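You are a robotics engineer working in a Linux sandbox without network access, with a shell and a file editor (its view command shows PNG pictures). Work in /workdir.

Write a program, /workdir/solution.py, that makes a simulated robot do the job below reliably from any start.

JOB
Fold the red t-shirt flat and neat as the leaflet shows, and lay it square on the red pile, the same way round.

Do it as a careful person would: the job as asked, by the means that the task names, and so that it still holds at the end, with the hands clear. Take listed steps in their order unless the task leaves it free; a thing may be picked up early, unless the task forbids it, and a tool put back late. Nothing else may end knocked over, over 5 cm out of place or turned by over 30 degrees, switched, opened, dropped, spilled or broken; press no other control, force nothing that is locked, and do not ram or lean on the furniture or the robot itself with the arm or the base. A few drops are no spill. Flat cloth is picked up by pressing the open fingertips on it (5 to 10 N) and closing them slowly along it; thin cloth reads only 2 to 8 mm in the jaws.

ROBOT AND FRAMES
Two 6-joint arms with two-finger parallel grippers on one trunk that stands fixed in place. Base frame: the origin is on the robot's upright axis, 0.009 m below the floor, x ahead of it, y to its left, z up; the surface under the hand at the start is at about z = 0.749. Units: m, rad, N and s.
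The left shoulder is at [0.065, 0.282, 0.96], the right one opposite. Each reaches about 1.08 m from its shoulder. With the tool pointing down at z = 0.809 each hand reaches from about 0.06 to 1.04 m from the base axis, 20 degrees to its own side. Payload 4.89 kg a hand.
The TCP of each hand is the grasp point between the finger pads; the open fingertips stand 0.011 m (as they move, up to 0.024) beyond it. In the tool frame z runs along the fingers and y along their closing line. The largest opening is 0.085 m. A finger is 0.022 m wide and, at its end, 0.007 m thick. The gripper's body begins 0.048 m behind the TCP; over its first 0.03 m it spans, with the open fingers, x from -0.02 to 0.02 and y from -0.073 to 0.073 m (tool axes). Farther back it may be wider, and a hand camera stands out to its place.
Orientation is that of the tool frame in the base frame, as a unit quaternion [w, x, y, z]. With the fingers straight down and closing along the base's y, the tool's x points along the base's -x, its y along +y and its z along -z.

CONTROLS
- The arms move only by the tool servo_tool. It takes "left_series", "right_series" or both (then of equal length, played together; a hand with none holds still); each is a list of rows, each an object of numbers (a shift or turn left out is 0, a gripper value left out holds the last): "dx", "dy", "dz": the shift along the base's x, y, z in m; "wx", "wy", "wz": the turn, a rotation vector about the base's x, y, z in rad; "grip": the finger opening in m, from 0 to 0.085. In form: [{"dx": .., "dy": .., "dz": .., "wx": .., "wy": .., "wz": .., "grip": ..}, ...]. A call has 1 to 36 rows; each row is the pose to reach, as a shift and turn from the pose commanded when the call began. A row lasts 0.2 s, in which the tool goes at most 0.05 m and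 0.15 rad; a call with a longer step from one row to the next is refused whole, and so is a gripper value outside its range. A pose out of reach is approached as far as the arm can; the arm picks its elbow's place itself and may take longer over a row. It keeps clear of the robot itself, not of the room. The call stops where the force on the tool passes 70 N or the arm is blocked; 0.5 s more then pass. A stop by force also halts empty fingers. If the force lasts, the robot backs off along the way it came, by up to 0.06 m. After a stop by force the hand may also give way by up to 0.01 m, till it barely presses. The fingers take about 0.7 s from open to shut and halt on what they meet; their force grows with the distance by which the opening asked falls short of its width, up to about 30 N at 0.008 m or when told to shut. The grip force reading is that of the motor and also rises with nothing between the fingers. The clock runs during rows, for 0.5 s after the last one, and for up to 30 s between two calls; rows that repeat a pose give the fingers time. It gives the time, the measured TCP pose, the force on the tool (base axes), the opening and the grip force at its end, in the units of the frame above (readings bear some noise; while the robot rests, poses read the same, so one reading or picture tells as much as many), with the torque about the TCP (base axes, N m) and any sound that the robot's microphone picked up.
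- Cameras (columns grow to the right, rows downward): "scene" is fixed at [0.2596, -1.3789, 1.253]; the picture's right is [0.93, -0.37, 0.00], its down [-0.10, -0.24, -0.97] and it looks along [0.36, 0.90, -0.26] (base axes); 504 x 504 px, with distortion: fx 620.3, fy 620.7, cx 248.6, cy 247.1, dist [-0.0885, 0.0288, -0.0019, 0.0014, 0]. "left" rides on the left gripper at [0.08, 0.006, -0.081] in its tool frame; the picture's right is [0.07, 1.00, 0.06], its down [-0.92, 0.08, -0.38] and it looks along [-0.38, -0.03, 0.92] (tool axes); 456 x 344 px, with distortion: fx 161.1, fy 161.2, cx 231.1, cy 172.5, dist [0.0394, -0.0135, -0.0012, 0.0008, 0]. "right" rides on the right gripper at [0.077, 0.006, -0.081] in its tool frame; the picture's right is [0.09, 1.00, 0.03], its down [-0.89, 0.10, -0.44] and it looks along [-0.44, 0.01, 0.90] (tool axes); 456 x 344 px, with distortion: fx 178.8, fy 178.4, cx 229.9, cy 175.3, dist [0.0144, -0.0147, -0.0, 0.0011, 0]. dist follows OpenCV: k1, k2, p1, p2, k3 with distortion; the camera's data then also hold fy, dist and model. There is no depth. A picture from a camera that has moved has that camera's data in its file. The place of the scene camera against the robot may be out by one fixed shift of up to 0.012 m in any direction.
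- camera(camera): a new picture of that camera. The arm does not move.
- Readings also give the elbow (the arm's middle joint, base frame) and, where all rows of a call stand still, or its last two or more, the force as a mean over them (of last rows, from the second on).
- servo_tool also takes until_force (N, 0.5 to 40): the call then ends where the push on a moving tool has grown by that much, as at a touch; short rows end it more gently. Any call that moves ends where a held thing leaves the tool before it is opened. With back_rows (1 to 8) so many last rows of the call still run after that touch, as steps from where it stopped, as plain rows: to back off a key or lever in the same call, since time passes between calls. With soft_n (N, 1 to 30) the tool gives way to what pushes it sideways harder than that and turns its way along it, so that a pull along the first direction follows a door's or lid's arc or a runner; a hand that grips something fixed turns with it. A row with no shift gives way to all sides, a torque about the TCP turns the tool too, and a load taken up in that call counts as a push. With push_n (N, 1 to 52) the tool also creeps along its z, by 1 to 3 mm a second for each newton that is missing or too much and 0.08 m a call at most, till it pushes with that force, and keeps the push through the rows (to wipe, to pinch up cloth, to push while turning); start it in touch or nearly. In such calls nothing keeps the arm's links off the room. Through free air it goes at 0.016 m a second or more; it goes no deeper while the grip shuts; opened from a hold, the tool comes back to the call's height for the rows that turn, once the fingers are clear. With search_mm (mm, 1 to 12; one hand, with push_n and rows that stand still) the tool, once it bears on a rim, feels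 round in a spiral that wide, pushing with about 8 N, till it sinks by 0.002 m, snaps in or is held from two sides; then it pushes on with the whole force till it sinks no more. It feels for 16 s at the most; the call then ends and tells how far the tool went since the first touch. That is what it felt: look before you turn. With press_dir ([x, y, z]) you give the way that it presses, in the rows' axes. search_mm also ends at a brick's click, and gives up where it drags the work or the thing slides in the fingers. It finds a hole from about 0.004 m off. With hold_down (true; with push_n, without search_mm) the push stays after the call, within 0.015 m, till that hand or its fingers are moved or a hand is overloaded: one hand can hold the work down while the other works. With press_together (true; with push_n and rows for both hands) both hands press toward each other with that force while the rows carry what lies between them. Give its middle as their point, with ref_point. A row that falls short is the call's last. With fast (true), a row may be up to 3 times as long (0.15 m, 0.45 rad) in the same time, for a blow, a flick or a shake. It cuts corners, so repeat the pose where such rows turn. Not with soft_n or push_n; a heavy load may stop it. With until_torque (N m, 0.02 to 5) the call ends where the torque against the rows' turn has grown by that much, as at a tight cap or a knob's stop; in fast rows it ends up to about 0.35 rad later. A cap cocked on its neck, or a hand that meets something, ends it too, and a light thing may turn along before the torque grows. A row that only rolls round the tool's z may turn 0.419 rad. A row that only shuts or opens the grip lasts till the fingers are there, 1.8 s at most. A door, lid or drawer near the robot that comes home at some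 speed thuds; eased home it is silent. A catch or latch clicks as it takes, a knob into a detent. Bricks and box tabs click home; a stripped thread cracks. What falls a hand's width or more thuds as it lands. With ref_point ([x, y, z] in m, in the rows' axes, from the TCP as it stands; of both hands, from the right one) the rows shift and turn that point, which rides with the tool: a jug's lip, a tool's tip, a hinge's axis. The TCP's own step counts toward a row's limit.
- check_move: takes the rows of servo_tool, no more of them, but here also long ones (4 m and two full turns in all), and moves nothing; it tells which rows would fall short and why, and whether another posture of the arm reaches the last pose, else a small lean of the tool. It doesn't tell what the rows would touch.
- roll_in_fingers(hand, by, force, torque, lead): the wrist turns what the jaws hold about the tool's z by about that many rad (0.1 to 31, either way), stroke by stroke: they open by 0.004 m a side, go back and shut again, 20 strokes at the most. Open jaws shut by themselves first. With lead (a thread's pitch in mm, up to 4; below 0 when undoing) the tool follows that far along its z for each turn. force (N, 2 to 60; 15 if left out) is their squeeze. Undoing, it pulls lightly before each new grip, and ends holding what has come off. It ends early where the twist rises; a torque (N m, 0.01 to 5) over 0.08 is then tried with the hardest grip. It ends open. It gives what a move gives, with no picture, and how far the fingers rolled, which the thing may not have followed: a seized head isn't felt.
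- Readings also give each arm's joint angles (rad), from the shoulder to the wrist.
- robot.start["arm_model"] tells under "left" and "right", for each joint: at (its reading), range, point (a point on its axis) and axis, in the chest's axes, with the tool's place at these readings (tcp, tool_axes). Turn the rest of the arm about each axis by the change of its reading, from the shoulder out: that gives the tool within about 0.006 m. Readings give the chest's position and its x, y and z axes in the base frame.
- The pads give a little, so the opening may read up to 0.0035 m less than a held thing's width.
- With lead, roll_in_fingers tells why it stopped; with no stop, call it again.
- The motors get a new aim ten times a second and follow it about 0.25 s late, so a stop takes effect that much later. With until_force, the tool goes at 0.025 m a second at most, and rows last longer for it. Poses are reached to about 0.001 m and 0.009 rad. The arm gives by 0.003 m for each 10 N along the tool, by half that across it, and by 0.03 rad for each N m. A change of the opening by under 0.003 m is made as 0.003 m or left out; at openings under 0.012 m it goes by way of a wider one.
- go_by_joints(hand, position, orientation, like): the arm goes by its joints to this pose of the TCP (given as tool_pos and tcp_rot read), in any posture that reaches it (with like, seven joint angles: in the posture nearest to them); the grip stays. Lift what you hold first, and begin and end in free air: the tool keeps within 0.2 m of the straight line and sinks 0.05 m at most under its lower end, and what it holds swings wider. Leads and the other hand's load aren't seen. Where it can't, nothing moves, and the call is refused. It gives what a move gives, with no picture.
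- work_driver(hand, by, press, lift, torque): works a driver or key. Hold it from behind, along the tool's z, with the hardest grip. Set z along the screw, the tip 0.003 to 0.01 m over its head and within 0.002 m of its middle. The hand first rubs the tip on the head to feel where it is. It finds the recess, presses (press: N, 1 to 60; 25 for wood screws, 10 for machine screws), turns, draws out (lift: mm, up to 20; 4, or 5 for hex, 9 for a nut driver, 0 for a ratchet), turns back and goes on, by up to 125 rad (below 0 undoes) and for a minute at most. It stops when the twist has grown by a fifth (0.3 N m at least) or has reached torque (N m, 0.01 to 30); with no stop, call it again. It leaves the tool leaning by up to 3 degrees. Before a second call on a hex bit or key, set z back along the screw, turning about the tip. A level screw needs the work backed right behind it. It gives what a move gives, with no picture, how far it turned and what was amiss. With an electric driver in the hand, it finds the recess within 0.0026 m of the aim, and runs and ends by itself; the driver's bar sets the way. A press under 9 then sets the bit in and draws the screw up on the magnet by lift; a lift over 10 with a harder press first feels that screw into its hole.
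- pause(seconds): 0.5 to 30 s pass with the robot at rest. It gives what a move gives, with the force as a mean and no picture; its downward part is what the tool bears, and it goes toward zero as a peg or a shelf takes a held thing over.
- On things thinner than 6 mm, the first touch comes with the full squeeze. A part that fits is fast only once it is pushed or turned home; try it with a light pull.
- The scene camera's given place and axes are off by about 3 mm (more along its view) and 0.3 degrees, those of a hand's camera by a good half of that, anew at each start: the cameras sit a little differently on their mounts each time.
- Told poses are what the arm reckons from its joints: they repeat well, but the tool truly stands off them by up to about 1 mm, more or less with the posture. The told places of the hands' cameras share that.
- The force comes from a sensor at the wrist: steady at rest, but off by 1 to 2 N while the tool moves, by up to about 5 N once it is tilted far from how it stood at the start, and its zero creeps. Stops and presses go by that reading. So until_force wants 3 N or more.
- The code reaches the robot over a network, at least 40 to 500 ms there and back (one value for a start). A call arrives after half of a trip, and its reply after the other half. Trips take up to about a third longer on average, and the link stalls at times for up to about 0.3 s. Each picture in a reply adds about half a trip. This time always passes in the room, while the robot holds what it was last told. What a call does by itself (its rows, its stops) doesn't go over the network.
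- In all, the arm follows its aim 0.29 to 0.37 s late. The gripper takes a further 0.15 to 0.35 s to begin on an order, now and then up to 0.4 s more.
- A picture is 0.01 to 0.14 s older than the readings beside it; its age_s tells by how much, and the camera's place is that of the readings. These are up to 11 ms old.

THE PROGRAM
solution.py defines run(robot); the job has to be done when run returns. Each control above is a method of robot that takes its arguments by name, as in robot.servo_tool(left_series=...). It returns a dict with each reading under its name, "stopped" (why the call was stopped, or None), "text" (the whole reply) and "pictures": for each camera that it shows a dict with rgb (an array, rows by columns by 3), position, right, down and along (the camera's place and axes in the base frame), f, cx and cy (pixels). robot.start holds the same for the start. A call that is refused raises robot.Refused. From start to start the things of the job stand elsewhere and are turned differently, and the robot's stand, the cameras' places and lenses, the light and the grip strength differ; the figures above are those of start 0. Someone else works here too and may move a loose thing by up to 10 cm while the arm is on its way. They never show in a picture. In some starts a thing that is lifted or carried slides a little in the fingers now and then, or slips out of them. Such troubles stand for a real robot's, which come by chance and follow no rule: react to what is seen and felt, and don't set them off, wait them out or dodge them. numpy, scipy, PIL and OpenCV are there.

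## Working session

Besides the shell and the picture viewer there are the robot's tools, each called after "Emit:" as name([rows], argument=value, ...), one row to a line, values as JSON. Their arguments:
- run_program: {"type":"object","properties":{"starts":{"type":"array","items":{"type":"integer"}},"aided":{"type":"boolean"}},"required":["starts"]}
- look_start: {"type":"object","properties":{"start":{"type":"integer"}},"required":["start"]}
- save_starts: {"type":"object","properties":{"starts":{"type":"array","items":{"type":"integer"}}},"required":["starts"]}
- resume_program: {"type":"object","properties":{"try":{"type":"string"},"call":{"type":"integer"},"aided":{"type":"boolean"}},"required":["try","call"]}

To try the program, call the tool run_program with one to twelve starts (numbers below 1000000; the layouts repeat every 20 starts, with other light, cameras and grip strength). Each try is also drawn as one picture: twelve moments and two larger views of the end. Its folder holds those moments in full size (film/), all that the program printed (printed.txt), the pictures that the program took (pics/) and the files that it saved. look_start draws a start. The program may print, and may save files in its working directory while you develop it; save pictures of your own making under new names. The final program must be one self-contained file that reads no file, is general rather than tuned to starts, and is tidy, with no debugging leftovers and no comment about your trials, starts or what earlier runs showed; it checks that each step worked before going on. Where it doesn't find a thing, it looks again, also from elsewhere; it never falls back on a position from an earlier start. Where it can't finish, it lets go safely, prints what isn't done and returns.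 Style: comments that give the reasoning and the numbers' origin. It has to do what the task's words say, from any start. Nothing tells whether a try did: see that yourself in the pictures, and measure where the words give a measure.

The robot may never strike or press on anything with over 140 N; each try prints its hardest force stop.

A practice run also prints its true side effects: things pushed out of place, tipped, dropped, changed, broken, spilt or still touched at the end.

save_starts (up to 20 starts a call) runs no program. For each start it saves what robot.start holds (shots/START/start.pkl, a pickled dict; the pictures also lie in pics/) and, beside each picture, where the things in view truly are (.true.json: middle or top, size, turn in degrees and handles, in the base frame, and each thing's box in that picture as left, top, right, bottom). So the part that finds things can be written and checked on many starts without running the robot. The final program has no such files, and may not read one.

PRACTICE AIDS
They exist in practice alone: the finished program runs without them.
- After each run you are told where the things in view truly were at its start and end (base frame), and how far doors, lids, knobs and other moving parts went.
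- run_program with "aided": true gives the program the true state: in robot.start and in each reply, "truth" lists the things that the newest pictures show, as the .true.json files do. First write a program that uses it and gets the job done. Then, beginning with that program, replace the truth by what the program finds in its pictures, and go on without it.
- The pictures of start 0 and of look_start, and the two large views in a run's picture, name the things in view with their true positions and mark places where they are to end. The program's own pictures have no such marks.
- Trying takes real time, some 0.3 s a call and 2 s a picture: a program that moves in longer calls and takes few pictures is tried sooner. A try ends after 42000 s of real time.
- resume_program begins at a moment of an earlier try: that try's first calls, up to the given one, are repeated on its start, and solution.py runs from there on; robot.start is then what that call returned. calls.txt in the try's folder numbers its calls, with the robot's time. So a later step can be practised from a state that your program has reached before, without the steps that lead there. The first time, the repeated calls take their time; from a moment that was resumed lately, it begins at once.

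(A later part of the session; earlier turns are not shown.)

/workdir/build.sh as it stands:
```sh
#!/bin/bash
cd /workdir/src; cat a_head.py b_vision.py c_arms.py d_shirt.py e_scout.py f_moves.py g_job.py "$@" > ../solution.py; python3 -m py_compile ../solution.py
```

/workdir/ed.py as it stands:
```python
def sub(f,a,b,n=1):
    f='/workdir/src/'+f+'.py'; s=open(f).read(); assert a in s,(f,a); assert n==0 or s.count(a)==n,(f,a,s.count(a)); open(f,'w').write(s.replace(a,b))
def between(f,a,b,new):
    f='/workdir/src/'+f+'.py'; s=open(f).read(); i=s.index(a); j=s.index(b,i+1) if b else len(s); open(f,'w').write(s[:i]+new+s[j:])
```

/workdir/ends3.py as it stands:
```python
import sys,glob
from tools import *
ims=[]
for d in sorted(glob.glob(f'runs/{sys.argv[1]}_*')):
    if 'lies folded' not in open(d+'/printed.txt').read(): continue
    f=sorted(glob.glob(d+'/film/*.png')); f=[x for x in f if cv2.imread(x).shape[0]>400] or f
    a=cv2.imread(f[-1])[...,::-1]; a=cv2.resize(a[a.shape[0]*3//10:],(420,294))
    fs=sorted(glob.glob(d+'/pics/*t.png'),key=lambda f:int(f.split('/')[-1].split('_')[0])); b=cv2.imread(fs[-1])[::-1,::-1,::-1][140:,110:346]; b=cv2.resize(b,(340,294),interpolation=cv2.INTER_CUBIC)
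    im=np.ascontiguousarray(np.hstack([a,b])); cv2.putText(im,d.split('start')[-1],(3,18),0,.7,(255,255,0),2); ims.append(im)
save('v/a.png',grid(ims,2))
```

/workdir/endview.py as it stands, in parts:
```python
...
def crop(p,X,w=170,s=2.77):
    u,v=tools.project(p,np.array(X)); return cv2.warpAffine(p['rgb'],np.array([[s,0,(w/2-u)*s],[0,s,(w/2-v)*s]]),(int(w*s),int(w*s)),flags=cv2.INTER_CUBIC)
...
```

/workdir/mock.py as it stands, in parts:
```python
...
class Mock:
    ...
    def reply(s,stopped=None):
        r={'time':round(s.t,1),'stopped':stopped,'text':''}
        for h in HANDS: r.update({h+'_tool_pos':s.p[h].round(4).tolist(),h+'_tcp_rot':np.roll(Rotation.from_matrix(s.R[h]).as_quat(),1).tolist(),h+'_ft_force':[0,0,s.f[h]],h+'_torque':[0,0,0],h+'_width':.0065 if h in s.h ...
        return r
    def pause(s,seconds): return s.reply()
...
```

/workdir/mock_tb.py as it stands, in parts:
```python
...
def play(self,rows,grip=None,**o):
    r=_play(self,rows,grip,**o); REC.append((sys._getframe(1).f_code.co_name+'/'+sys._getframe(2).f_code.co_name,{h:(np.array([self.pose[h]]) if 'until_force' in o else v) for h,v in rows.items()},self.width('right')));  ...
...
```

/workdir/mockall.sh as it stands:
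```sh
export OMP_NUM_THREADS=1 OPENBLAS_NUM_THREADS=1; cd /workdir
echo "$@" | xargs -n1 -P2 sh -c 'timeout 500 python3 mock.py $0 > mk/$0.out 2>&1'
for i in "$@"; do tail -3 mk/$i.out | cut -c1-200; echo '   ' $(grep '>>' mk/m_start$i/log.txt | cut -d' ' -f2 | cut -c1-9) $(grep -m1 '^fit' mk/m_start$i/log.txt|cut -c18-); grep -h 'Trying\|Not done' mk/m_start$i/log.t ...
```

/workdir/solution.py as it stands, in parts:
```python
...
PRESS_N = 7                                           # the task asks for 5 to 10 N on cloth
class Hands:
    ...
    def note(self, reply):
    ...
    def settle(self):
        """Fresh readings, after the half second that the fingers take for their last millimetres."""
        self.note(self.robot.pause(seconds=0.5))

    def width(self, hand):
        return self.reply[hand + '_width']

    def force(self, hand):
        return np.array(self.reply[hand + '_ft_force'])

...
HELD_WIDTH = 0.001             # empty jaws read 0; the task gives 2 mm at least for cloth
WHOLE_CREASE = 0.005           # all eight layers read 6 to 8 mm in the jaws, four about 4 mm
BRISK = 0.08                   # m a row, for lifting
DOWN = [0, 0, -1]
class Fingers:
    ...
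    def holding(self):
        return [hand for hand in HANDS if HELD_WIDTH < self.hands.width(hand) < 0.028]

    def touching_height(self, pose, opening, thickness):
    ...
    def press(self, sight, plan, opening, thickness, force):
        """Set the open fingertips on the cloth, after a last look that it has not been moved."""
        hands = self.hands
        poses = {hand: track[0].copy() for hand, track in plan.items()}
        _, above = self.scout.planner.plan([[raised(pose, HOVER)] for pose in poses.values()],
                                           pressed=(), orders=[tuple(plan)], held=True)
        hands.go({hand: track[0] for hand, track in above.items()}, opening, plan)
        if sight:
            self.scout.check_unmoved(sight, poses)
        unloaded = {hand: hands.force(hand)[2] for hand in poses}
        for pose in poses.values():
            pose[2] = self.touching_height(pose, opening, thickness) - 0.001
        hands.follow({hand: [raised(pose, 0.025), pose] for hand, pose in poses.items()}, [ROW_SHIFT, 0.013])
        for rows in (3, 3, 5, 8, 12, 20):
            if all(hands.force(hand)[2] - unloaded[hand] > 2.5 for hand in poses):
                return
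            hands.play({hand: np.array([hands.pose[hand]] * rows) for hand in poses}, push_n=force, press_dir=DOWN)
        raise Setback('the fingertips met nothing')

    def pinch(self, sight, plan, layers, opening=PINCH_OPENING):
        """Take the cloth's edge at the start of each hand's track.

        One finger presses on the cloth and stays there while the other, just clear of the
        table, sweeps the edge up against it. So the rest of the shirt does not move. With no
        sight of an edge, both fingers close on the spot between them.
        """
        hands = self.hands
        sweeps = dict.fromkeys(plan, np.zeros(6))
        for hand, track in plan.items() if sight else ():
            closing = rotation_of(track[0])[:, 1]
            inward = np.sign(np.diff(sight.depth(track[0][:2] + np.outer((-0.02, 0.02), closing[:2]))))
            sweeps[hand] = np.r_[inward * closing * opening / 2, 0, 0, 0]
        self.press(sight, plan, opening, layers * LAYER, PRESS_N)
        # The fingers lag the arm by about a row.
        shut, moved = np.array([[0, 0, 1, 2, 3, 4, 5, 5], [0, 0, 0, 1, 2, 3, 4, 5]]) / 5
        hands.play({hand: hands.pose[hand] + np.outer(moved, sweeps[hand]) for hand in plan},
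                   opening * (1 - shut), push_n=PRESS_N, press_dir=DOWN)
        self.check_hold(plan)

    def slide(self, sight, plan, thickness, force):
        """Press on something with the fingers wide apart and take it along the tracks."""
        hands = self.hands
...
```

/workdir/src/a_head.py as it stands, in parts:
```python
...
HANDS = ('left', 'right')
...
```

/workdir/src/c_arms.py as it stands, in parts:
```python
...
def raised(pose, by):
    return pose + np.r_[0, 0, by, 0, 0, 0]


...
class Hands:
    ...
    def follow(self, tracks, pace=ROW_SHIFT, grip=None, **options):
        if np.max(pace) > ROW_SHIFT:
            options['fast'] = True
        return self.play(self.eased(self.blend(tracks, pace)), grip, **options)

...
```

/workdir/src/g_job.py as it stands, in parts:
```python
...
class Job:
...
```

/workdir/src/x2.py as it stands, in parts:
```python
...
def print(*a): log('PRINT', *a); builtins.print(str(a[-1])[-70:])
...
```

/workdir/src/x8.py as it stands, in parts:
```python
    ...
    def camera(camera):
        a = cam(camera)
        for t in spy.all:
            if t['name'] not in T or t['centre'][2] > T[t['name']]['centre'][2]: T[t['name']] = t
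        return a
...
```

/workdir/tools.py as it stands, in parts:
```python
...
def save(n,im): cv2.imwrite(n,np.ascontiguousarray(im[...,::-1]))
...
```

```bash
cd /workdir && grep -n "settle" src/[a-g]_*.py; for f in runs/04[0-9]_*/log.txt runs/050_*/log.txt; do grep -E "\] pinch " $f | head -2 | sed -E 's/:\[[^]]*\] F\[[^]]*\]//g' | sed "s#^#$(echo $f | cut -d/ -f2) #"; done | grep -E "w0.002[0-9] g[0-6]\.|w0.00[23][0-9]? g[0-4]\." | sort -t'[' -k2 -n | head -12
cat > src/x9.py <<'EOF'

def run(robot):
    robot.start['pictures'] = {c: robot.camera(camera=c)['pictures'][c] for c in HANDS}
    job = Job(robot); h = job.hands
    def show(r):
        print(r['time'], r['stopped'], *[f"{k[0]} {r[k+'_tool_pos']} w{r[k+'_width']} g{r[k+'_finger_force']} F{r[k+'_ft_force']}" for k in HANDS])
    show(robot.start)
    for _ in range(3):
        h.play({k: np.array([h.pose[k]]) for k in HANDS}, 0); show(h.reply)
    h.follow({k: [raised(h.pose[k], 0.06)] for k in HANDS}); show(h.reply)
    h.play({k: np.array([h.pose[k]]) for k in HANDS}, 0); show(h.reply)
EOF
./build.sh x9.py
```

```text
src/c_arms.py:405:    def settle(self):
src/g_job.py:519:        hands.settle()
041_start608 #30 [367 t=84.6 +2.8] pinch l w0.0027 g6.9 r w0.0031 g38.2 
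048_start621 #41 [748 t=123.3 +2.8] pinch l w0.0029 g6.9 r w0.004 g33.0 
040_start28 #46 [758 t=133.8 +2.7] pinch l w0.0031 g4.9 r w0.0029 g12.2 
048_start620 #46 [1256 t=142.3 +2.8] pinch l w0.0028 g16.3 r w0.0028 g4.8 
041_start606 #46 [1257 t=153.4 +2.9] pinch l w0.0036 g5.1 r w0.0036 g4.6 
041_start602 #46 [1258 t=143.4 +2.6] pinch l w0.0036 g6.8 r w0.0036 g4.3 
050_start627 #46 [1265 t=150.9 +3.1] pinch l w0.0036 g9.4 r w0.0029 g6.1 
048_start626 #46 [1268 t=150.8 +2.8] pinch l w0.0036 g6.6 r w0.0032 g4.3 
050_start638 #47 [1276 t=130.7 +2.8] pinch l w0.0038 g5.1 r w0.0038 g2.4 
040_start201 #69 [1391 t=196.6 +2.8] pinch l w0.0028 g5.9 r w0.0028 g13.1 
049_start627 #46 [1476 t=144.3 +3.0] pinch l w0.0029 g15.0 r w0.0029 g5.4 
```

Emit:
resume_program(try="041_start608", call=30)

```text
start 608: the program ran to its end; ended at 91 s after 7 calls; force stops 0; side effects: cs shirt is still touched; picture: runs/062_start608/film.png
truly, at the start (base frame, m): red t-shirt middle [0.624, 0.07, 0.762], its own corners (two of the hem, then the upper outer ends) [[0.544, 0.059, 0.733], [0.625, 0.039, 0.736], [0.646, -0.014, 0.733], [0.539, 0.131, 0.733]], the middle of its top edge [0.725, 0.085, 0.741], 18% lying open; folded red t-shirt middle [0.632, -0.452, 0.784], turned -72.0 degrees; folded red t-shirt middle [0.639, -0.453, 0.763], turned -71.0 degrees; folded red t-shirt middle [0.643, -0.444, 0.742], turned -74.0 degrees; shirt leaflet middle [0.913, -0.302, 0.864], turned -91.0 degrees
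truly, at the end (base frame, m): red t-shirt middle [0.622, 0.071, 0.769], its own corners (two of the hem, then the upper outer ends) [[0.54, 0.061, 0.733], [0.628, 0.029, 0.735], [0.656, -0.029, 0.742], [0.53, 0.137, 0.775]], the middle of its top edge [0.728, 0.091, 0.741], 17% lying open; shirt leaflet middle [0.913, -0.302, 0.864], turned -91.0 degrees
84.6 None l [0.6783, 0.0122, 0.7614] w0.0027 g7.1 F[1.3, -1.5, 6.9] r [0.5318, 0.13, 0.7611] w0.0031 g37.8 F[-2.1, 1.2, 7.1]
85.8 None l [0.6783, 0.0122, 0.7614] w0.0027 g7.2 F[1.0, -1.7, 6.9] r [0.5319, 0.1299, 0.7611] w0.0031 g37.6 F[-2.4, 1.1, 7.1]
86.8 None l [0.6783, 0.0122, 0.7614] w0.0027 g7.4 F[0.8, -1.5, 6.5] r [0.5319, 0.1299, 0.7611] w0.0031 g37.9 F[-2.2, 1.0, 7.4]
87.7 None l [0.6783, 0.0122, 0.7614] w0.0027 g7.3 F[1.1, -1.5, 6.9] r [0.5319, 0.1299, 0.7611] w0.0031 g37.6 F[-2.2, 1.0, 7.1]
90.1 None l [0.6774, 0.0128, 0.8182] w0.0027 g6.8 F[-0.5, 0.4, -0.9] r [0.5322, 0.1286, 0.8174] w0.0031 g37.8 F[-0.2, 0.5, -1.5]
91.1 None l [0.6774, 0.0128, 0.8179] w0.0027 g6.7 F[0.0, 0.3, -0.9] r [0.5322, 0.1286, 0.8174] w0.0031 g37.6 F[-0.2, 0.3, -1.4]
```

```bash
cd /workdir && ./build.sh && md5sum solution.py
```

```text
5f0838c8ac5604ee0433fe33127ffd80  solution.py
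```

```bash
cd /workdir && grep -o "_finger_force.\{0,40\}" mock.py; python3 - <<'EOF'
from ed import *
sub('c_arms','''    def settle(self):
        """Fresh readings, after the half second that the fingers take for their last millimetres."""
        self.note(self.robot.pause(seconds=0.5))

''','')
sub('c_arms','''    def force(self, hand):''','''    def squeeze(self, hand):
        return self.reply[hand + '_finger_force']

    def force(self, hand):''')
sub('g_job','''        hands.settle()
''','')
sub('g_job','''WHOLE_CREASE = 0.005 ''','''HELD_SQUEEZE = 1.0             # N; idle jaws read less, and jaws on cloth 2 N at least
WHOLE_CREASE = 0.005 ''')
sub('g_job','''        return [hand for hand in HANDS if HELD_WIDTH < self.hands.width(hand) < 0.028]
''','''        hands = self.hands
        return [hand for hand in HANDS if HELD_WIDTH < hands.width(hand) < 0.028 and hands.squeeze(hand) > HELD_SQUEEZE]
''')
sub('g_job','''                   opening * (1 - shut), push_n=PRESS_N, press_dir=DOWN)
''','''                   opening * (1 - shut), push_n=PRESS_N, press_dir=DOWN)
        # A pressing call ends with the jaws ajar where an arm runs out of reach. A row that only
        # shuts them lasts till they are there.
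        hands.play({hand: hands.pose[hand][None] for hand in plan}, 0)
''')
EOF
./build.sh && awk 'length>120' solution.py; diff final_v2.py solution.py
```

```text
_finger_force':20})
787,790d786
<     def settle(self):
<         """Fresh readings, after the half second that the fingers take for their last millimetres."""
<         self.note(self.robot.pause(seconds=0.5))
< 
793a790,792
>     def squeeze(self, hand):
>         return self.reply[hand + '_finger_force']
> 
1485a1485
> HELD_SQUEEZE = 1.0             # N; idle jaws read less, and jaws on cloth 2 N at least
1498c1498,1499
<         return [hand for hand in HANDS if HELD_WIDTH < self.hands.width(hand) < 0.028]
---
>         hands = self.hands
>         return [hand for hand in HANDS if HELD_WIDTH < hands.width(hand) < 0.028 and hands.squeeze(hand) > HELD_SQUEEZE]
1542a1544,1546
>         # A pressing call ends with the jaws ajar where an arm runs out of reach. A row that only
>         # shuts them lasts till they are there.
>         hands.play({hand: hands.pose[hand][None] for hand in plan}, 0)
1999d2002
<         hands.settle()
```

```bash
cd /workdir && python3 - <<'EOF'
from ed import *
sub('g_job','''HELD_SQUEEZE = 1.0             # N; idle jaws read less, and jaws on cloth 2 N at least''','''HELD_SQUEEZE = 0.5             # idle jaws read some 0.2 N, jaws on cloth 2 N at least''')
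EOF
./build.sh dev.py x2.py && ./mockall.sh 2 207; ./build.sh && cp solution.py final_v3.py && md5sum solution.py; awk 'length>120' solution.py; grep -n -E "open\(|pickle|truth" solution.py
```

```text
room 2 sim 247 awake 89 cpu 99 on pile [-0.12  -0.101] [0.128 0.104]
    shake_out lay_by_he fold_side fold_side fold_hem put_on_pi push_home push_home push_home 0.007 [0.543 0.006] 209.0
room 207 sim 373 awake 146 cpu 130 on pile [-0.118 -0.103] [0.127 0.102]
    shake_out lay_by_he fold_side fold_side SLID fold_side fold_hem SLID fold_hem put_on_pi SLID put_on_pi push_home push_home push_home 0.006 [ 0.81 -0.196] 245.2
5076392f85f061d64c86ec02c7c5e8c4  solution.py
```

Emit:
run_program(starts=[667,670,671,672,673,674,675,676,677,678,679,680])

```text
start 667: the program ran to its end; ended at 1627 s after 593 calls; force stops 0; side effects: none; picture: runs/063_start667/film.png
truly, at the start (base frame, m): red t-shirt middle [1.04, 0.087, 0.771], its own corners (two of the hem, then the upper outer ends) [[1.007, 0.16, 0.742], [1.01, 0.078, 0.745], [0.966, 0.042, 0.742], [1.074, 0.186, 0.742]], the middle of its top edge [1.083, -0.006, 0.75], 18% lying open; folded red t-shirt middle [0.716, -0.276, 0.793], turned -113.0 degrees; folded red t-shirt middle [0.72, -0.282, 0.772], turned -112.0 degrees; folded red t-shirt middle [0.729, -0.277, 0.751], turned -115.0 degrees
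truly, at the end (base frame, m): red t-shirt middle [0.94, 0.013, 0.749], its own corners (two of the hem, then the upper outer ends) [[1.047, 0.23, 0.748], [1.1, 0.171, 0.754], [0.828, -0.069, 0.754], [0.898, -0.093, 0.766]], the middle of its top edge [0.793, -0.149, 0.742], 53% lying open
Trying again: a hand has no cloth in it
Trying again: stopped in row 12 (right hand): the held thing left the tool; the commanded pose is now the measured one
Not done: folding the shirt and laying it on the pile (the hem cannot be brought within reach).

start 670: the program ran to its end; ended at 378 s after 136 calls; force stops 0; side effects: none; picture: runs/063_start670/film.png
truly, at the start (base frame, m): red t-shirt middle [0.592, 0.119, 0.771], its own corners (two of the hem, then the upper outer ends) [[0.513, 0.138, 0.743], [0.581, 0.09, 0.745], [0.581, 0.033, 0.742], [0.535, 0.207, 0.742]], the middle of its top edge [0.691, 0.097, 0.75], 18% lying open; folded red t-shirt middle [0.51, -0.225, 0.793], turned -121.0 degrees; folded red t-shirt middle [0.508, -0.229, 0.772], turned -120.0 degrees; folded red t-shirt middle [0.516, -0.226, 0.751], turned -122.0 degrees
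truly, at the end (base frame, m): red t-shirt middle [0.503, -0.222, 0.815], its own corners (two of the hem, then the upper outer ends) [[0.637, -0.237, 0.809], [0.578, -0.323, 0.811], [0.533, -0.22, 0.814], [0.517, -0.254, 0.825]], the middle of its top edge [0.602, -0.289, 0.81], 28% lying open; folded red t-shirt middle [0.51, -0.225, 0.793], turned -121.0 degrees; folded red t-shirt middle [0.508, -0.229, 0.772], turned -120.0 degrees
On the pile: the print is 11 mm off the middle, the cloth juts out by 5 mm.
The shirt lies folded on the pile.

start 671: the program ran to its end; ended at 335 s after 121 calls; force stops 0; side effects: none; picture: runs/063_start671/film.png
truly, at the start (base frame, m): red t-shirt middle [0.634, -0.038, 0.777], its own corners (two of the hem, then the upper outer ends) [[0.561, -0.003, 0.748], [0.617, -0.063, 0.751], [0.606, -0.119, 0.748], [0.596, 0.061, 0.748]], the middle of its top edge [0.726, -0.081, 0.756], 18% lying open; folded red t-shirt middle [0.567, -0.519, 0.799], turned -79.0 degrees
truly, at the end (base frame, m): red t-shirt middle [0.56, -0.522, 0.823], its own corners (two of the hem, then the upper outer ends) [[0.671, -0.463, 0.816], [0.681, -0.546, 0.824], [0.582, -0.486, 0.817], [0.599, -0.555, 0.823]], the middle of its top edge [0.685, -0.499, 0.819], 27% lying open; folded red t-shirt middle [0.567, -0.519, 0.799], turned -79.0 degrees; folded red t-shirt middle [0.573, -0.52, 0.778], turned -78.0 degrees; folded red t-shirt middle [0.578, -0.512, 0.757], turned -80.0 degrees
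On the pile: the print is 7 mm off the middle, the cloth juts out by 8 mm.
The shirt lies folded on the pile.

start 672: the program ran to its end; ended at 325 s after 122 calls; force stops 0; side effects: none; picture: runs/063_start672/film.png
truly, at the start (base frame, m): red t-shirt middle [0.638, -0.065, 0.775], its own corners (two of the hem, then the upper outer ends) [[0.559, -0.046, 0.746], [0.627, -0.093, 0.749], [0.627, -0.15, 0.746], [0.58, 0.023, 0.746]], the middle of its top edge [0.737, -0.087, 0.754], 18% lying open; folded red t-shirt middle [0.46, -0.551, 0.797], turned -99.0 degrees; folded red t-shirt middle [0.461, -0.559, 0.776], turned -98.0 degrees; folded red t-shirt middle [0.467, -0.556, 0.755], turned -100.0 degrees; shirt leaflet middle [0.797, -0.592, 0.877], turned -89.0 degrees
truly, at the end (base frame, m): red t-shirt middle [0.454, -0.552, 0.822], its own corners (two of the hem, then the upper outer ends) [[0.59, -0.517, 0.815], [0.548, -0.634, 0.826], [0.477, -0.553, 0.822], [0.494, -0.59, 0.822]], the middle of its top edge [0.578, -0.569, 0.814], 27% lying open; folded red t-shirt middle [0.46, -0.551, 0.797], turned -99.0 degrees; folded red t-shirt middle [0.462, -0.559, 0.776], turned -98.0 degrees; folded red t-shirt middle [0.467, -0.556, 0.755], turned -100.0 degrees
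On the pile: the print is 1 mm off the middle, the cloth juts out by 4 mm.
The shirt lies folded on the pile.

start 673: the program ran to its end; ended at 326 s after 121 calls; force stops 0; side effects: none; picture: runs/063_start673/film.png
truly, at the start (base frame, m): red t-shirt middle [0.534, -0.02, 0.777], its own corners (two of the hem, then the upper outer ends) [[0.467, 0.025, 0.749], [0.514, -0.043, 0.751], [0.495, -0.097, 0.748], [0.511, 0.082, 0.748]], the middle of its top edge [0.62, -0.075, 0.756], 17% lying open; folded red t-shirt middle [0.45, -0.499, 0.799], turned -93.0 degrees; folded red t-shirt middle [0.454, -0.505, 0.778], turned -92.0 degrees; folded red t-shirt middle [0.458, -0.501, 0.757], turned -95.0 degrees
truly, at the end (base frame, m): red t-shirt middle [0.448, -0.496, 0.823], its own corners (two of the hem, then the upper outer ends) [[0.573, -0.422, 0.807], [0.546, -0.557, 0.816], [0.492, -0.472, 0.818], [0.496, -0.534, 0.83]], the middle of its top edge [0.566, -0.508, 0.81], 28% lying open; folded red t-shirt middle [0.45, -0.499, 0.799], turned -93.0 degrees; folded red t-shirt middle [0.454, -0.505, 0.778], turned -92.0 degrees; folded red t-shirt middle [0.458, -0.501, 0.757], turned -95.0 degrees
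On the pile: the print is 4 mm off the middle, the cloth juts out by 10 mm.
The shirt lies folded on the pile.

start 674: the program ran to its end; ended at 389 s after 125 calls; force stops 0; side effects: none; picture: runs/063_start674/film.png
truly, at the start (base frame, m): red t-shirt middle [0.685, 0.025, 0.764], its own corners (two of the hem, then the upper outer ends) [[0.606, 0.012, 0.736], [0.687, -0.005, 0.738], [0.709, -0.058, 0.735], [0.598, 0.084, 0.735]], the middle of its top edge [0.786, 0.044, 0.744], 18% lying open; folded red t-shirt middle [0.568, -0.361, 0.786], turned -100.0 degrees; folded red t-shirt middle [0.569, -0.376, 0.765], turned -99.0 degrees; folded red t-shirt middle [0.576, -0.371, 0.745], turned -101.0 degrees; shirt leaflet middle [0.916, -0.4, 0.867], turned -93.0 degrees
truly, at the end (base frame, m): red t-shirt middle [0.566, -0.362, 0.811], its own corners (two of the hem, then the upper outer ends) [[0.674, -0.337, 0.803], [0.657, -0.441, 0.802], [0.615, -0.361, 0.801], [0.602, -0.351, 0.823]], the middle of its top edge [0.687, -0.41, 0.793], 29% lying open; folded red t-shirt middle [0.568, -0.361, 0.786], turned -100.0 degrees; folded red t-shirt middle [0.569, -0.376, 0.765], turned -99.0 degrees; folded red t-shirt middle [0.576, -0.371, 0.745], turned -101.0 degrees
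On the pile: the print is 18 mm off the middle, the cloth juts out by 14 mm.
The shirt lies folded on the pile.

start 675: the program ran to its end; ended at 327 s after 121 calls; force stops 0; side effects: none; picture: runs/063_start675/film.png
truly, at the start (base frame, m): red t-shirt middle [0.64, 0.009, 0.767], its own corners (two of the hem, then the upper outer ends) [[0.561, 0.023, 0.738], [0.631, -0.02, 0.741], [0.635, -0.077, 0.738], [0.578, 0.093, 0.738]], the middle of its top edge [0.741, -0.007, 0.746], 18% lying open; shirt leaflet middle [0.824, -0.36, 0.87], turned -95.0 degrees; folded red t-shirt middle [0.52, -0.464, 0.789], turned -111.0 degrees; folded red t-shirt middle [0.52, -0.473, 0.768], turned -110.0 degrees; folded red t-shirt middle [0.527, -0.468, 0.747], turned -112.0 degrees
truly, at the end (base frame, m): red t-shirt middle [0.513, -0.468, 0.812], its own corners (two of the hem, then the upper outer ends) [[0.646, -0.466, 0.807], [0.603, -0.537, 0.805], [0.496, -0.494, 0.816], [0.531, -0.532, 0.817]], the middle of its top edge [0.626, -0.515, 0.803], 26% lying open; folded red t-shirt middle [0.52, -0.464, 0.789], turned -111.0 degrees; folded red t-shirt middle [0.52, -0.473, 0.768], turned -110.0 degrees; folded red t-shirt middle [0.527, -0.468, 0.747], turned -112.0 degrees
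On the pile: the print is 11 mm off the middle, the cloth juts out by 10 mm.
The shirt lies folded on the pile.

start 676: the program ran to its end; ended at 325 s after 121 calls; force stops 0; side effects: none; picture: runs/063_start676/film.png
truly, at the start (base frame, m): red t-shirt middle [0.644, -0.017, 0.767], its own corners (two of the hem, then the upper outer ends) [[0.564, -0.006, 0.739], [0.636, -0.047, 0.742], [0.641, -0.104, 0.739], [0.579, 0.065, 0.739]], the middle of its top edge [0.745, -0.031, 0.747], 18% lying open; folded red t-shirt middle [0.599, -0.505, 0.789], turned -74.0 degrees; folded red t-shirt middle [0.606, -0.505, 0.768], turned -73.0 degrees; folded red t-shirt middle [0.61, -0.497, 0.748], turned -75.0 degrees
truly, at the end (base frame, m): red t-shirt middle [0.588, -0.506, 0.815], its own corners (two of the hem, then the upper outer ends) [[0.68, -0.424, 0.805], [0.683, -0.516, 0.827], [0.622, -0.471, 0.819], [0.642, -0.534, 0.816]], the middle of its top edge [0.709, -0.469, 0.801], 25% lying open; folded red t-shirt middle [0.599, -0.505, 0.789], turned -74.0 degrees; folded red t-shirt middle [0.606, -0.505, 0.768], turned -73.0 degrees; folded red t-shirt middle [0.61, -0.497, 0.748], turned -75.0 degrees
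On the pile: the print is 3 mm off the middle, the cloth juts out by 2 mm.
The shirt lies folded on the pile.

start 677: the program ran to its end; ended at 377 s after 126 calls; force stops 0; side effects: none; picture: runs/063_start677/film.png
truly, at the start (base frame, m): red t-shirt middle [0.538, -0.037, 0.769], its own corners (two of the hem, then the upper outer ends) [[0.463, -0.006, 0.74], [0.522, -0.063, 0.743], [0.514, -0.12, 0.74], [0.495, 0.059, 0.74]], the middle of its top edge [0.632, -0.075, 0.748], 18% lying open; folded red t-shirt middle [0.535, -0.495, 0.791], turned -100.0 degrees; folded red t-shirt middle [0.536, -0.51, 0.77], turned -99.0 degrees; shirt leaflet middle [0.838, -0.423, 0.872], turned -90.0 degrees; folded red t-shirt middle [0.542, -0.504, 0.749], turned -102.0 degrees
truly, at the end (base frame, m): red t-shirt middle [0.517, -0.487, 0.815], its own corners (two of the hem, then the upper outer ends) [[0.634, -0.475, 0.823], [0.626, -0.556, 0.81], [0.559, -0.485, 0.816], [0.518, -0.521, 0.816]], the middle of its top edge [0.644, -0.498, 0.814], 27% lying open; folded red t-shirt middle [0.534, -0.495, 0.791], turned -100.0 degrees; folded red t-shirt middle [0.536, -0.51, 0.77], turned -99.0 degrees; folded red t-shirt middle [0.542, -0.504, 0.749], turned -102.0 degrees
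On the pile: the print is 11 mm off the middle, the cloth juts out by 6 mm.
The shirt lies folded on the pile.

start 678: the program ran to its end; ended at 368 s after 134 calls; force stops 0; side effects: none; picture: runs/063_start678/film.png
truly, at the start (base frame, m): red t-shirt middle [0.719, -0.055, 0.76], its own corners (two of the hem, then the upper outer ends) [[0.643, -0.028, 0.732], [0.705, -0.082, 0.734], [0.7, -0.139, 0.731], [0.671, 0.039, 0.731]], the middle of its top edge [0.816, -0.088, 0.74], 18% lying open; folded red t-shirt middle [0.586, -0.533, 0.782], turned -96.0 degrees; folded red t-shirt middle [0.588, -0.542, 0.761], turned -95.0 degrees; folded red t-shirt middle [0.594, -0.538, 0.741], turned -98.0 degrees
truly, at the end (base frame, m): red t-shirt middle [0.59, -0.527, 0.806], its own corners (two of the hem, then the upper outer ends) [[0.711, -0.528, 0.805], [0.699, -0.6, 0.803], [0.627, -0.502, 0.815], [0.609, -0.553, 0.801]], the middle of its top edge [0.712, -0.558, 0.805], 27% lying open; folded red t-shirt middle [0.602, -0.536, 0.782], turned -102.0 degrees; folded red t-shirt middle [0.603, -0.55, 0.761], turned -101.0 degrees; folded red t-shirt middle [0.61, -0.543, 0.741], turned -104.0 degrees
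On the pile: the print is 1 mm off the middle, the cloth juts out by 8 mm.
The shirt lies folded on the pile.

start 679: the program ran to its end; ended at 383 s after 142 calls; force stops 0; side effects: none; picture: runs/063_start679/film.png
truly, at the start (base frame, m): red t-shirt middle [0.674, -0.035, 0.77], its own corners (two of the hem, then the upper outer ends) [[0.615, 0.019, 0.742], [0.65, -0.055, 0.744], [0.623, -0.105, 0.741], [0.667, 0.069, 0.741]], the middle of its top edge [0.75, -0.104, 0.75], 18% lying open; folded red t-shirt middle [0.585, -0.587, 0.792], turned -76.0 degrees; folded red t-shirt middle [0.59, -0.591, 0.771], turned -75.0 degrees; folded red t-shirt middle [0.595, -0.582, 0.75], turned -78.0 degrees; shirt leaflet middle [0.912, -0.602, 0.873], turned -90.0 degrees
truly, at the end (base frame, m): red t-shirt middle [0.592, -0.591, 0.818], its own corners (two of the hem, then the upper outer ends) [[0.707, -0.509, 0.806], [0.714, -0.61, 0.816], [0.637, -0.571, 0.828], [0.625, -0.614, 0.81]], the middle of its top edge [0.71, -0.574, 0.814], 26% lying open; folded red t-shirt middle [0.601, -0.587, 0.792], turned -82.0 degrees; folded red t-shirt middle [0.608, -0.588, 0.771], turned -81.0 degrees; folded red t-shirt middle [0.611, -0.575, 0.75], turned -83.0 degrees
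On the pile: the print is 10 mm off the middle, the cloth juts out by 0 mm.
The shirt lies folded on the pile.

start 680: the program ran to its end; ended at 419 s after 140 calls; force stops 0; side effects: none; picture: runs/063_start680/film.png
truly, at the start (base frame, m): red t-shirt middle [0.692, 0.063, 0.771], its own corners (two of the hem, then the upper outer ends) [[0.622, 0.102, 0.743], [0.674, 0.038, 0.746], [0.66, -0.017, 0.743], [0.66, 0.163, 0.743]], the middle of its top edge [0.782, 0.015, 0.751], 18% lying open; folded red t-shirt middle [0.683, -0.453, 0.793], turned -109.0 degrees; folded red t-shirt middle [0.683, -0.459, 0.773], turned -108.0 degrees; folded red t-shirt middle [0.69, -0.453, 0.752], turned -111.0 degrees; shirt leaflet middle [0.995, -0.419, 0.874], turned -84.0 degrees
truly, at the end (base frame, m): red t-shirt middle [0.668, -0.452, 0.819], its own corners (two of the hem, then the upper outer ends) [[0.785, -0.493, 0.81], [0.742, -0.55, 0.821], [0.673, -0.445, 0.816], [0.706, -0.465, 0.834]], the middle of its top edge [0.778, -0.506, 0.813], 28% lying open; folded red t-shirt middle [0.676, -0.456, 0.793], turned -115.0 degrees; folded red t-shirt middle [0.675, -0.459, 0.773], turned -114.0 degrees
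On the pile: the print is 1 mm off the middle, the cloth juts out by 1 mm.
The shirt lies folded on the pile.
```

```bash
cd /workdir && md5sum solution.py final_v3.py && python3 ends3.py 063 | head
```

```text
5076392f85f061d64c86ec02c7c5e8c4  solution.py
5076392f85f061d64c86ec02c7c5e8c4  final_v3.py
```

View /workdir/v/a.png

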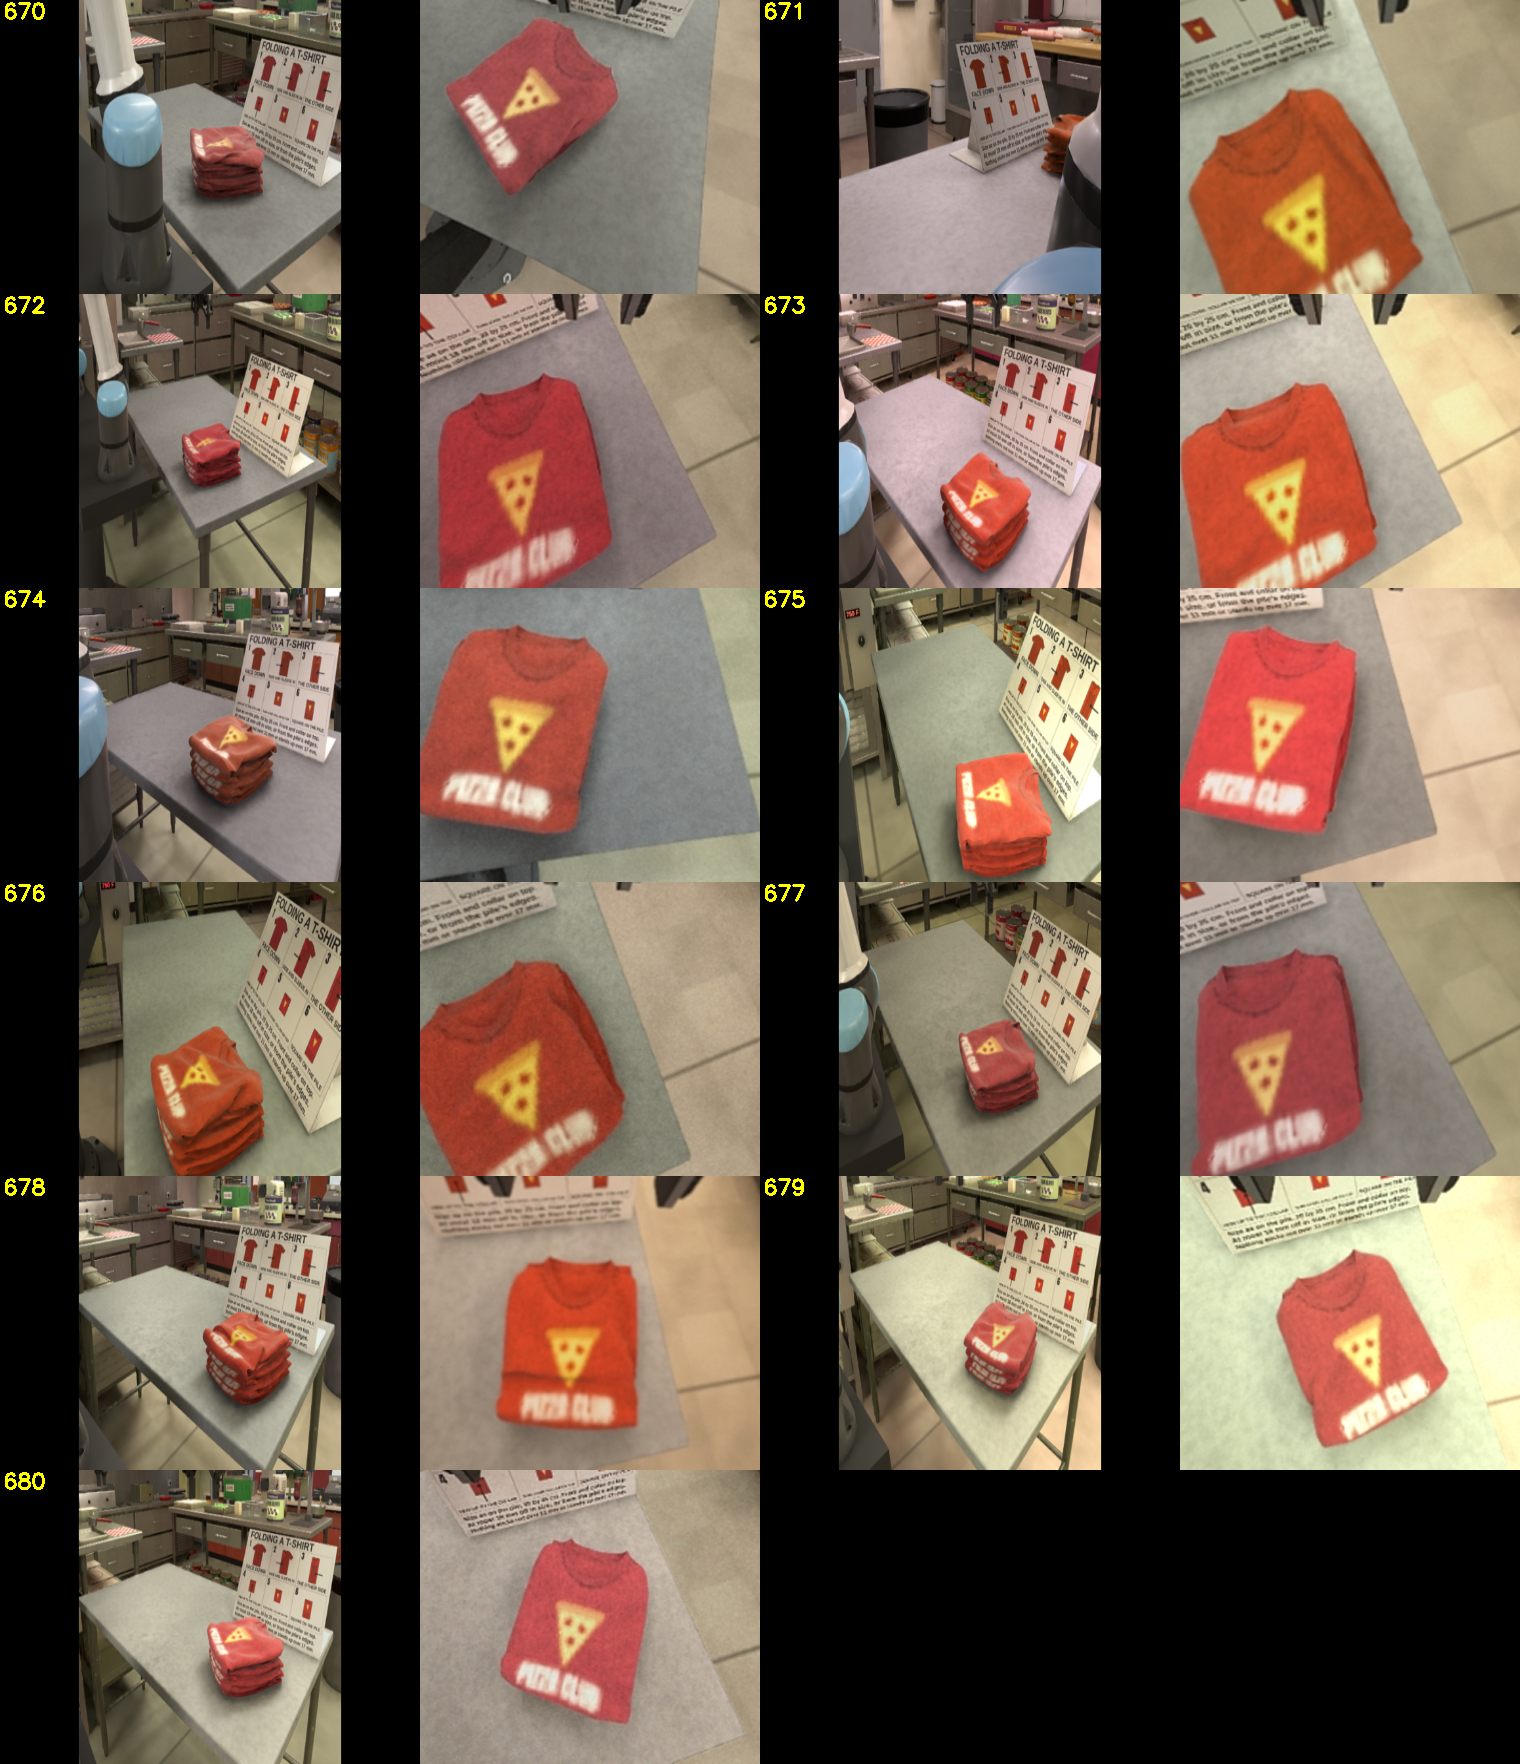

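View /workdir/runs/063_start667/film.png

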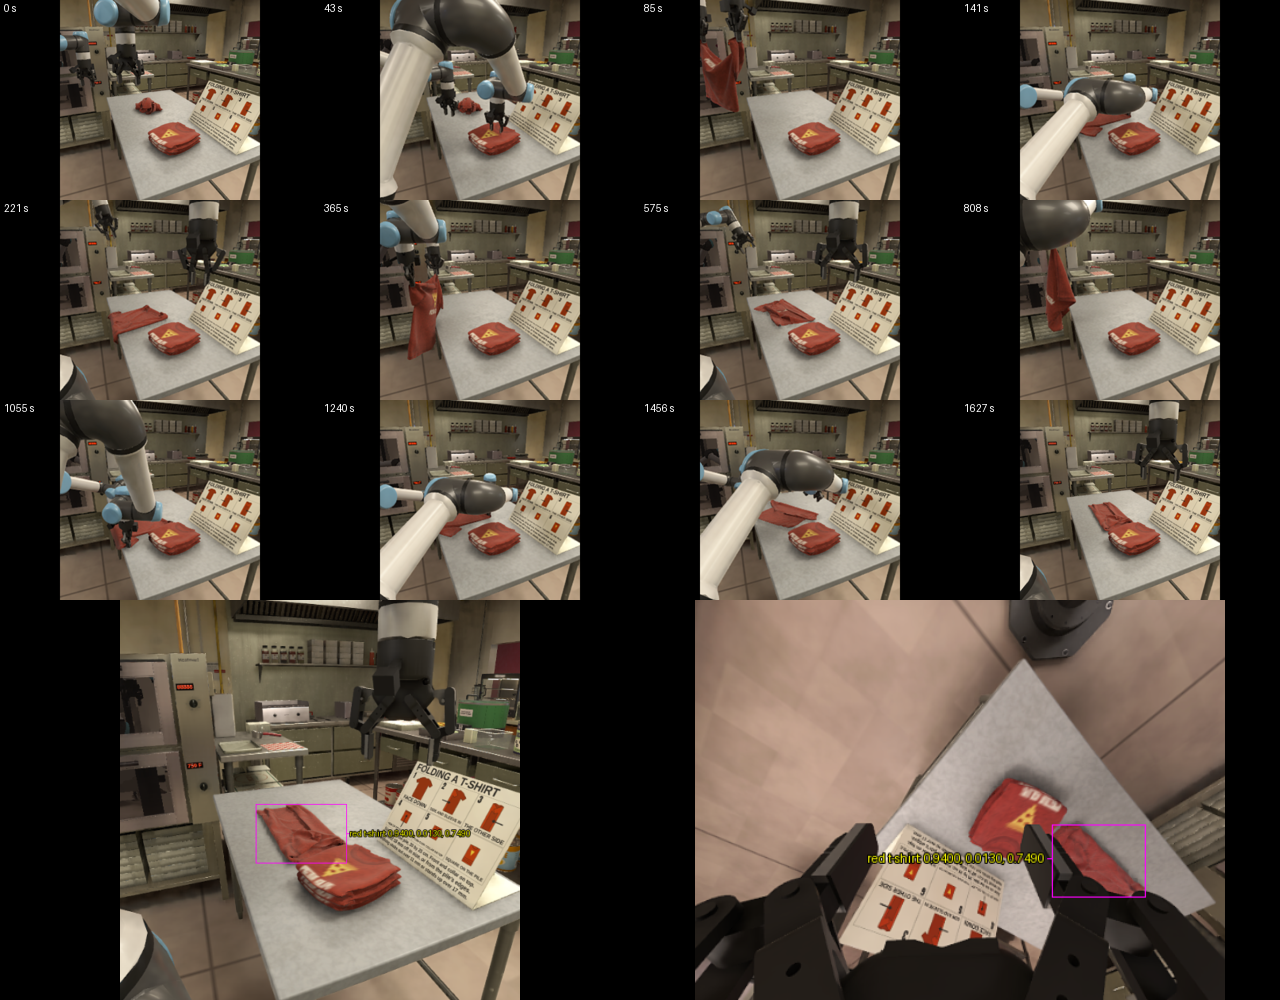

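```bash
cd /workdir && python3 - <<'EOF'
from PIL import Image, ImageDraw
import glob
rows=[]
for run,st in (('063',678),('063',674),('063',676),('056',658)):
    d=f'runs/{run}_start{st}'
    f=Image.open(d+'/film.png').convert('RGB')
    a=Image.open(sorted(glob.glob(d+'/film/*.png'))[-1]).convert('RGB'); print(a.size)
    import numpy as np
    A=np.array(a).astype(int); m=(A[...,0]>1.7*A[...,1])&(A[...,0]>80)
    from scipy import ndimage
    l,n=ndimage.label(ndimage.binary_opening(m,iterations=2)); k=np.bincount(l.ravel())[1:].argmax()+1; y,x=map(int,ndimage.center_of_mass(l==k))
    ims=[a.crop((x-90,y-90,x+90,y+90)).resize((400,400),Image.LANCZOS)]
    for p in sorted(glob.glob(d+'/pics/*t.png'))[-3:][::2]: ims.append(Image.open(p).convert('RGB').resize((530,400),Image.LANCZOS))
    row=Image.new('RGB',(1460,400)); x0=0
    for i in ims: row.paste(i,(x0,0)); x0+=i.width
    ImageDraw.Draw(row).text((4,4),str(st),fill='yellow'); rows.append(row)
o=Image.new('RGB',(1460,400*len(rows)))
for k,r in enumerate(rows): o.paste(r,(0,400*k))
o.save('v/a.png')
EOF
ls *.py | tr '\n' ' '
```

```text
(640, 400)
(640, 400)
(640, 400)
(640, 400)
cal.py cfg.py cfg_lib.py cfg_toe.py chain.py dec.py derive.py dry.py e.py e1.py e2.py e3.py e4.py e5.py ed.py edges.py endnum.py ends.py ends2.py ends3.py endview.py env.py final_v1.py final_v2.py final_v3.py hemc.py land.py land2.py mkroom.py mock.py mock_tb.py mvs.py off.py probes.py prof.py roomview.py sheet.py shot.py sights.py solution.py stands.py t1.py t10.py t11.py t12.py t13.py t14.py t15.py t16.py t17.py t18.py t19.py t1_.py t2.py t20.py t21.py t22.py t23.py t24.py t25.py t26.py t27.py t28.py t29.py t3.py t30.py t31.py t32.py t33.py t34.py t35.py t36.py t37.py t38.py t39.py t4.py t40.py t41.py t42.py t43.py t44.py t45.py t5.py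 t50.py t6.py t7.py t8.py t9.py t_col.py t_far.py t_feas.py t_fit.py t_p2.py t_pile.py t_rooms.py t_see.py t_steps.py t_survey.py t_tips.py tools.py 
```

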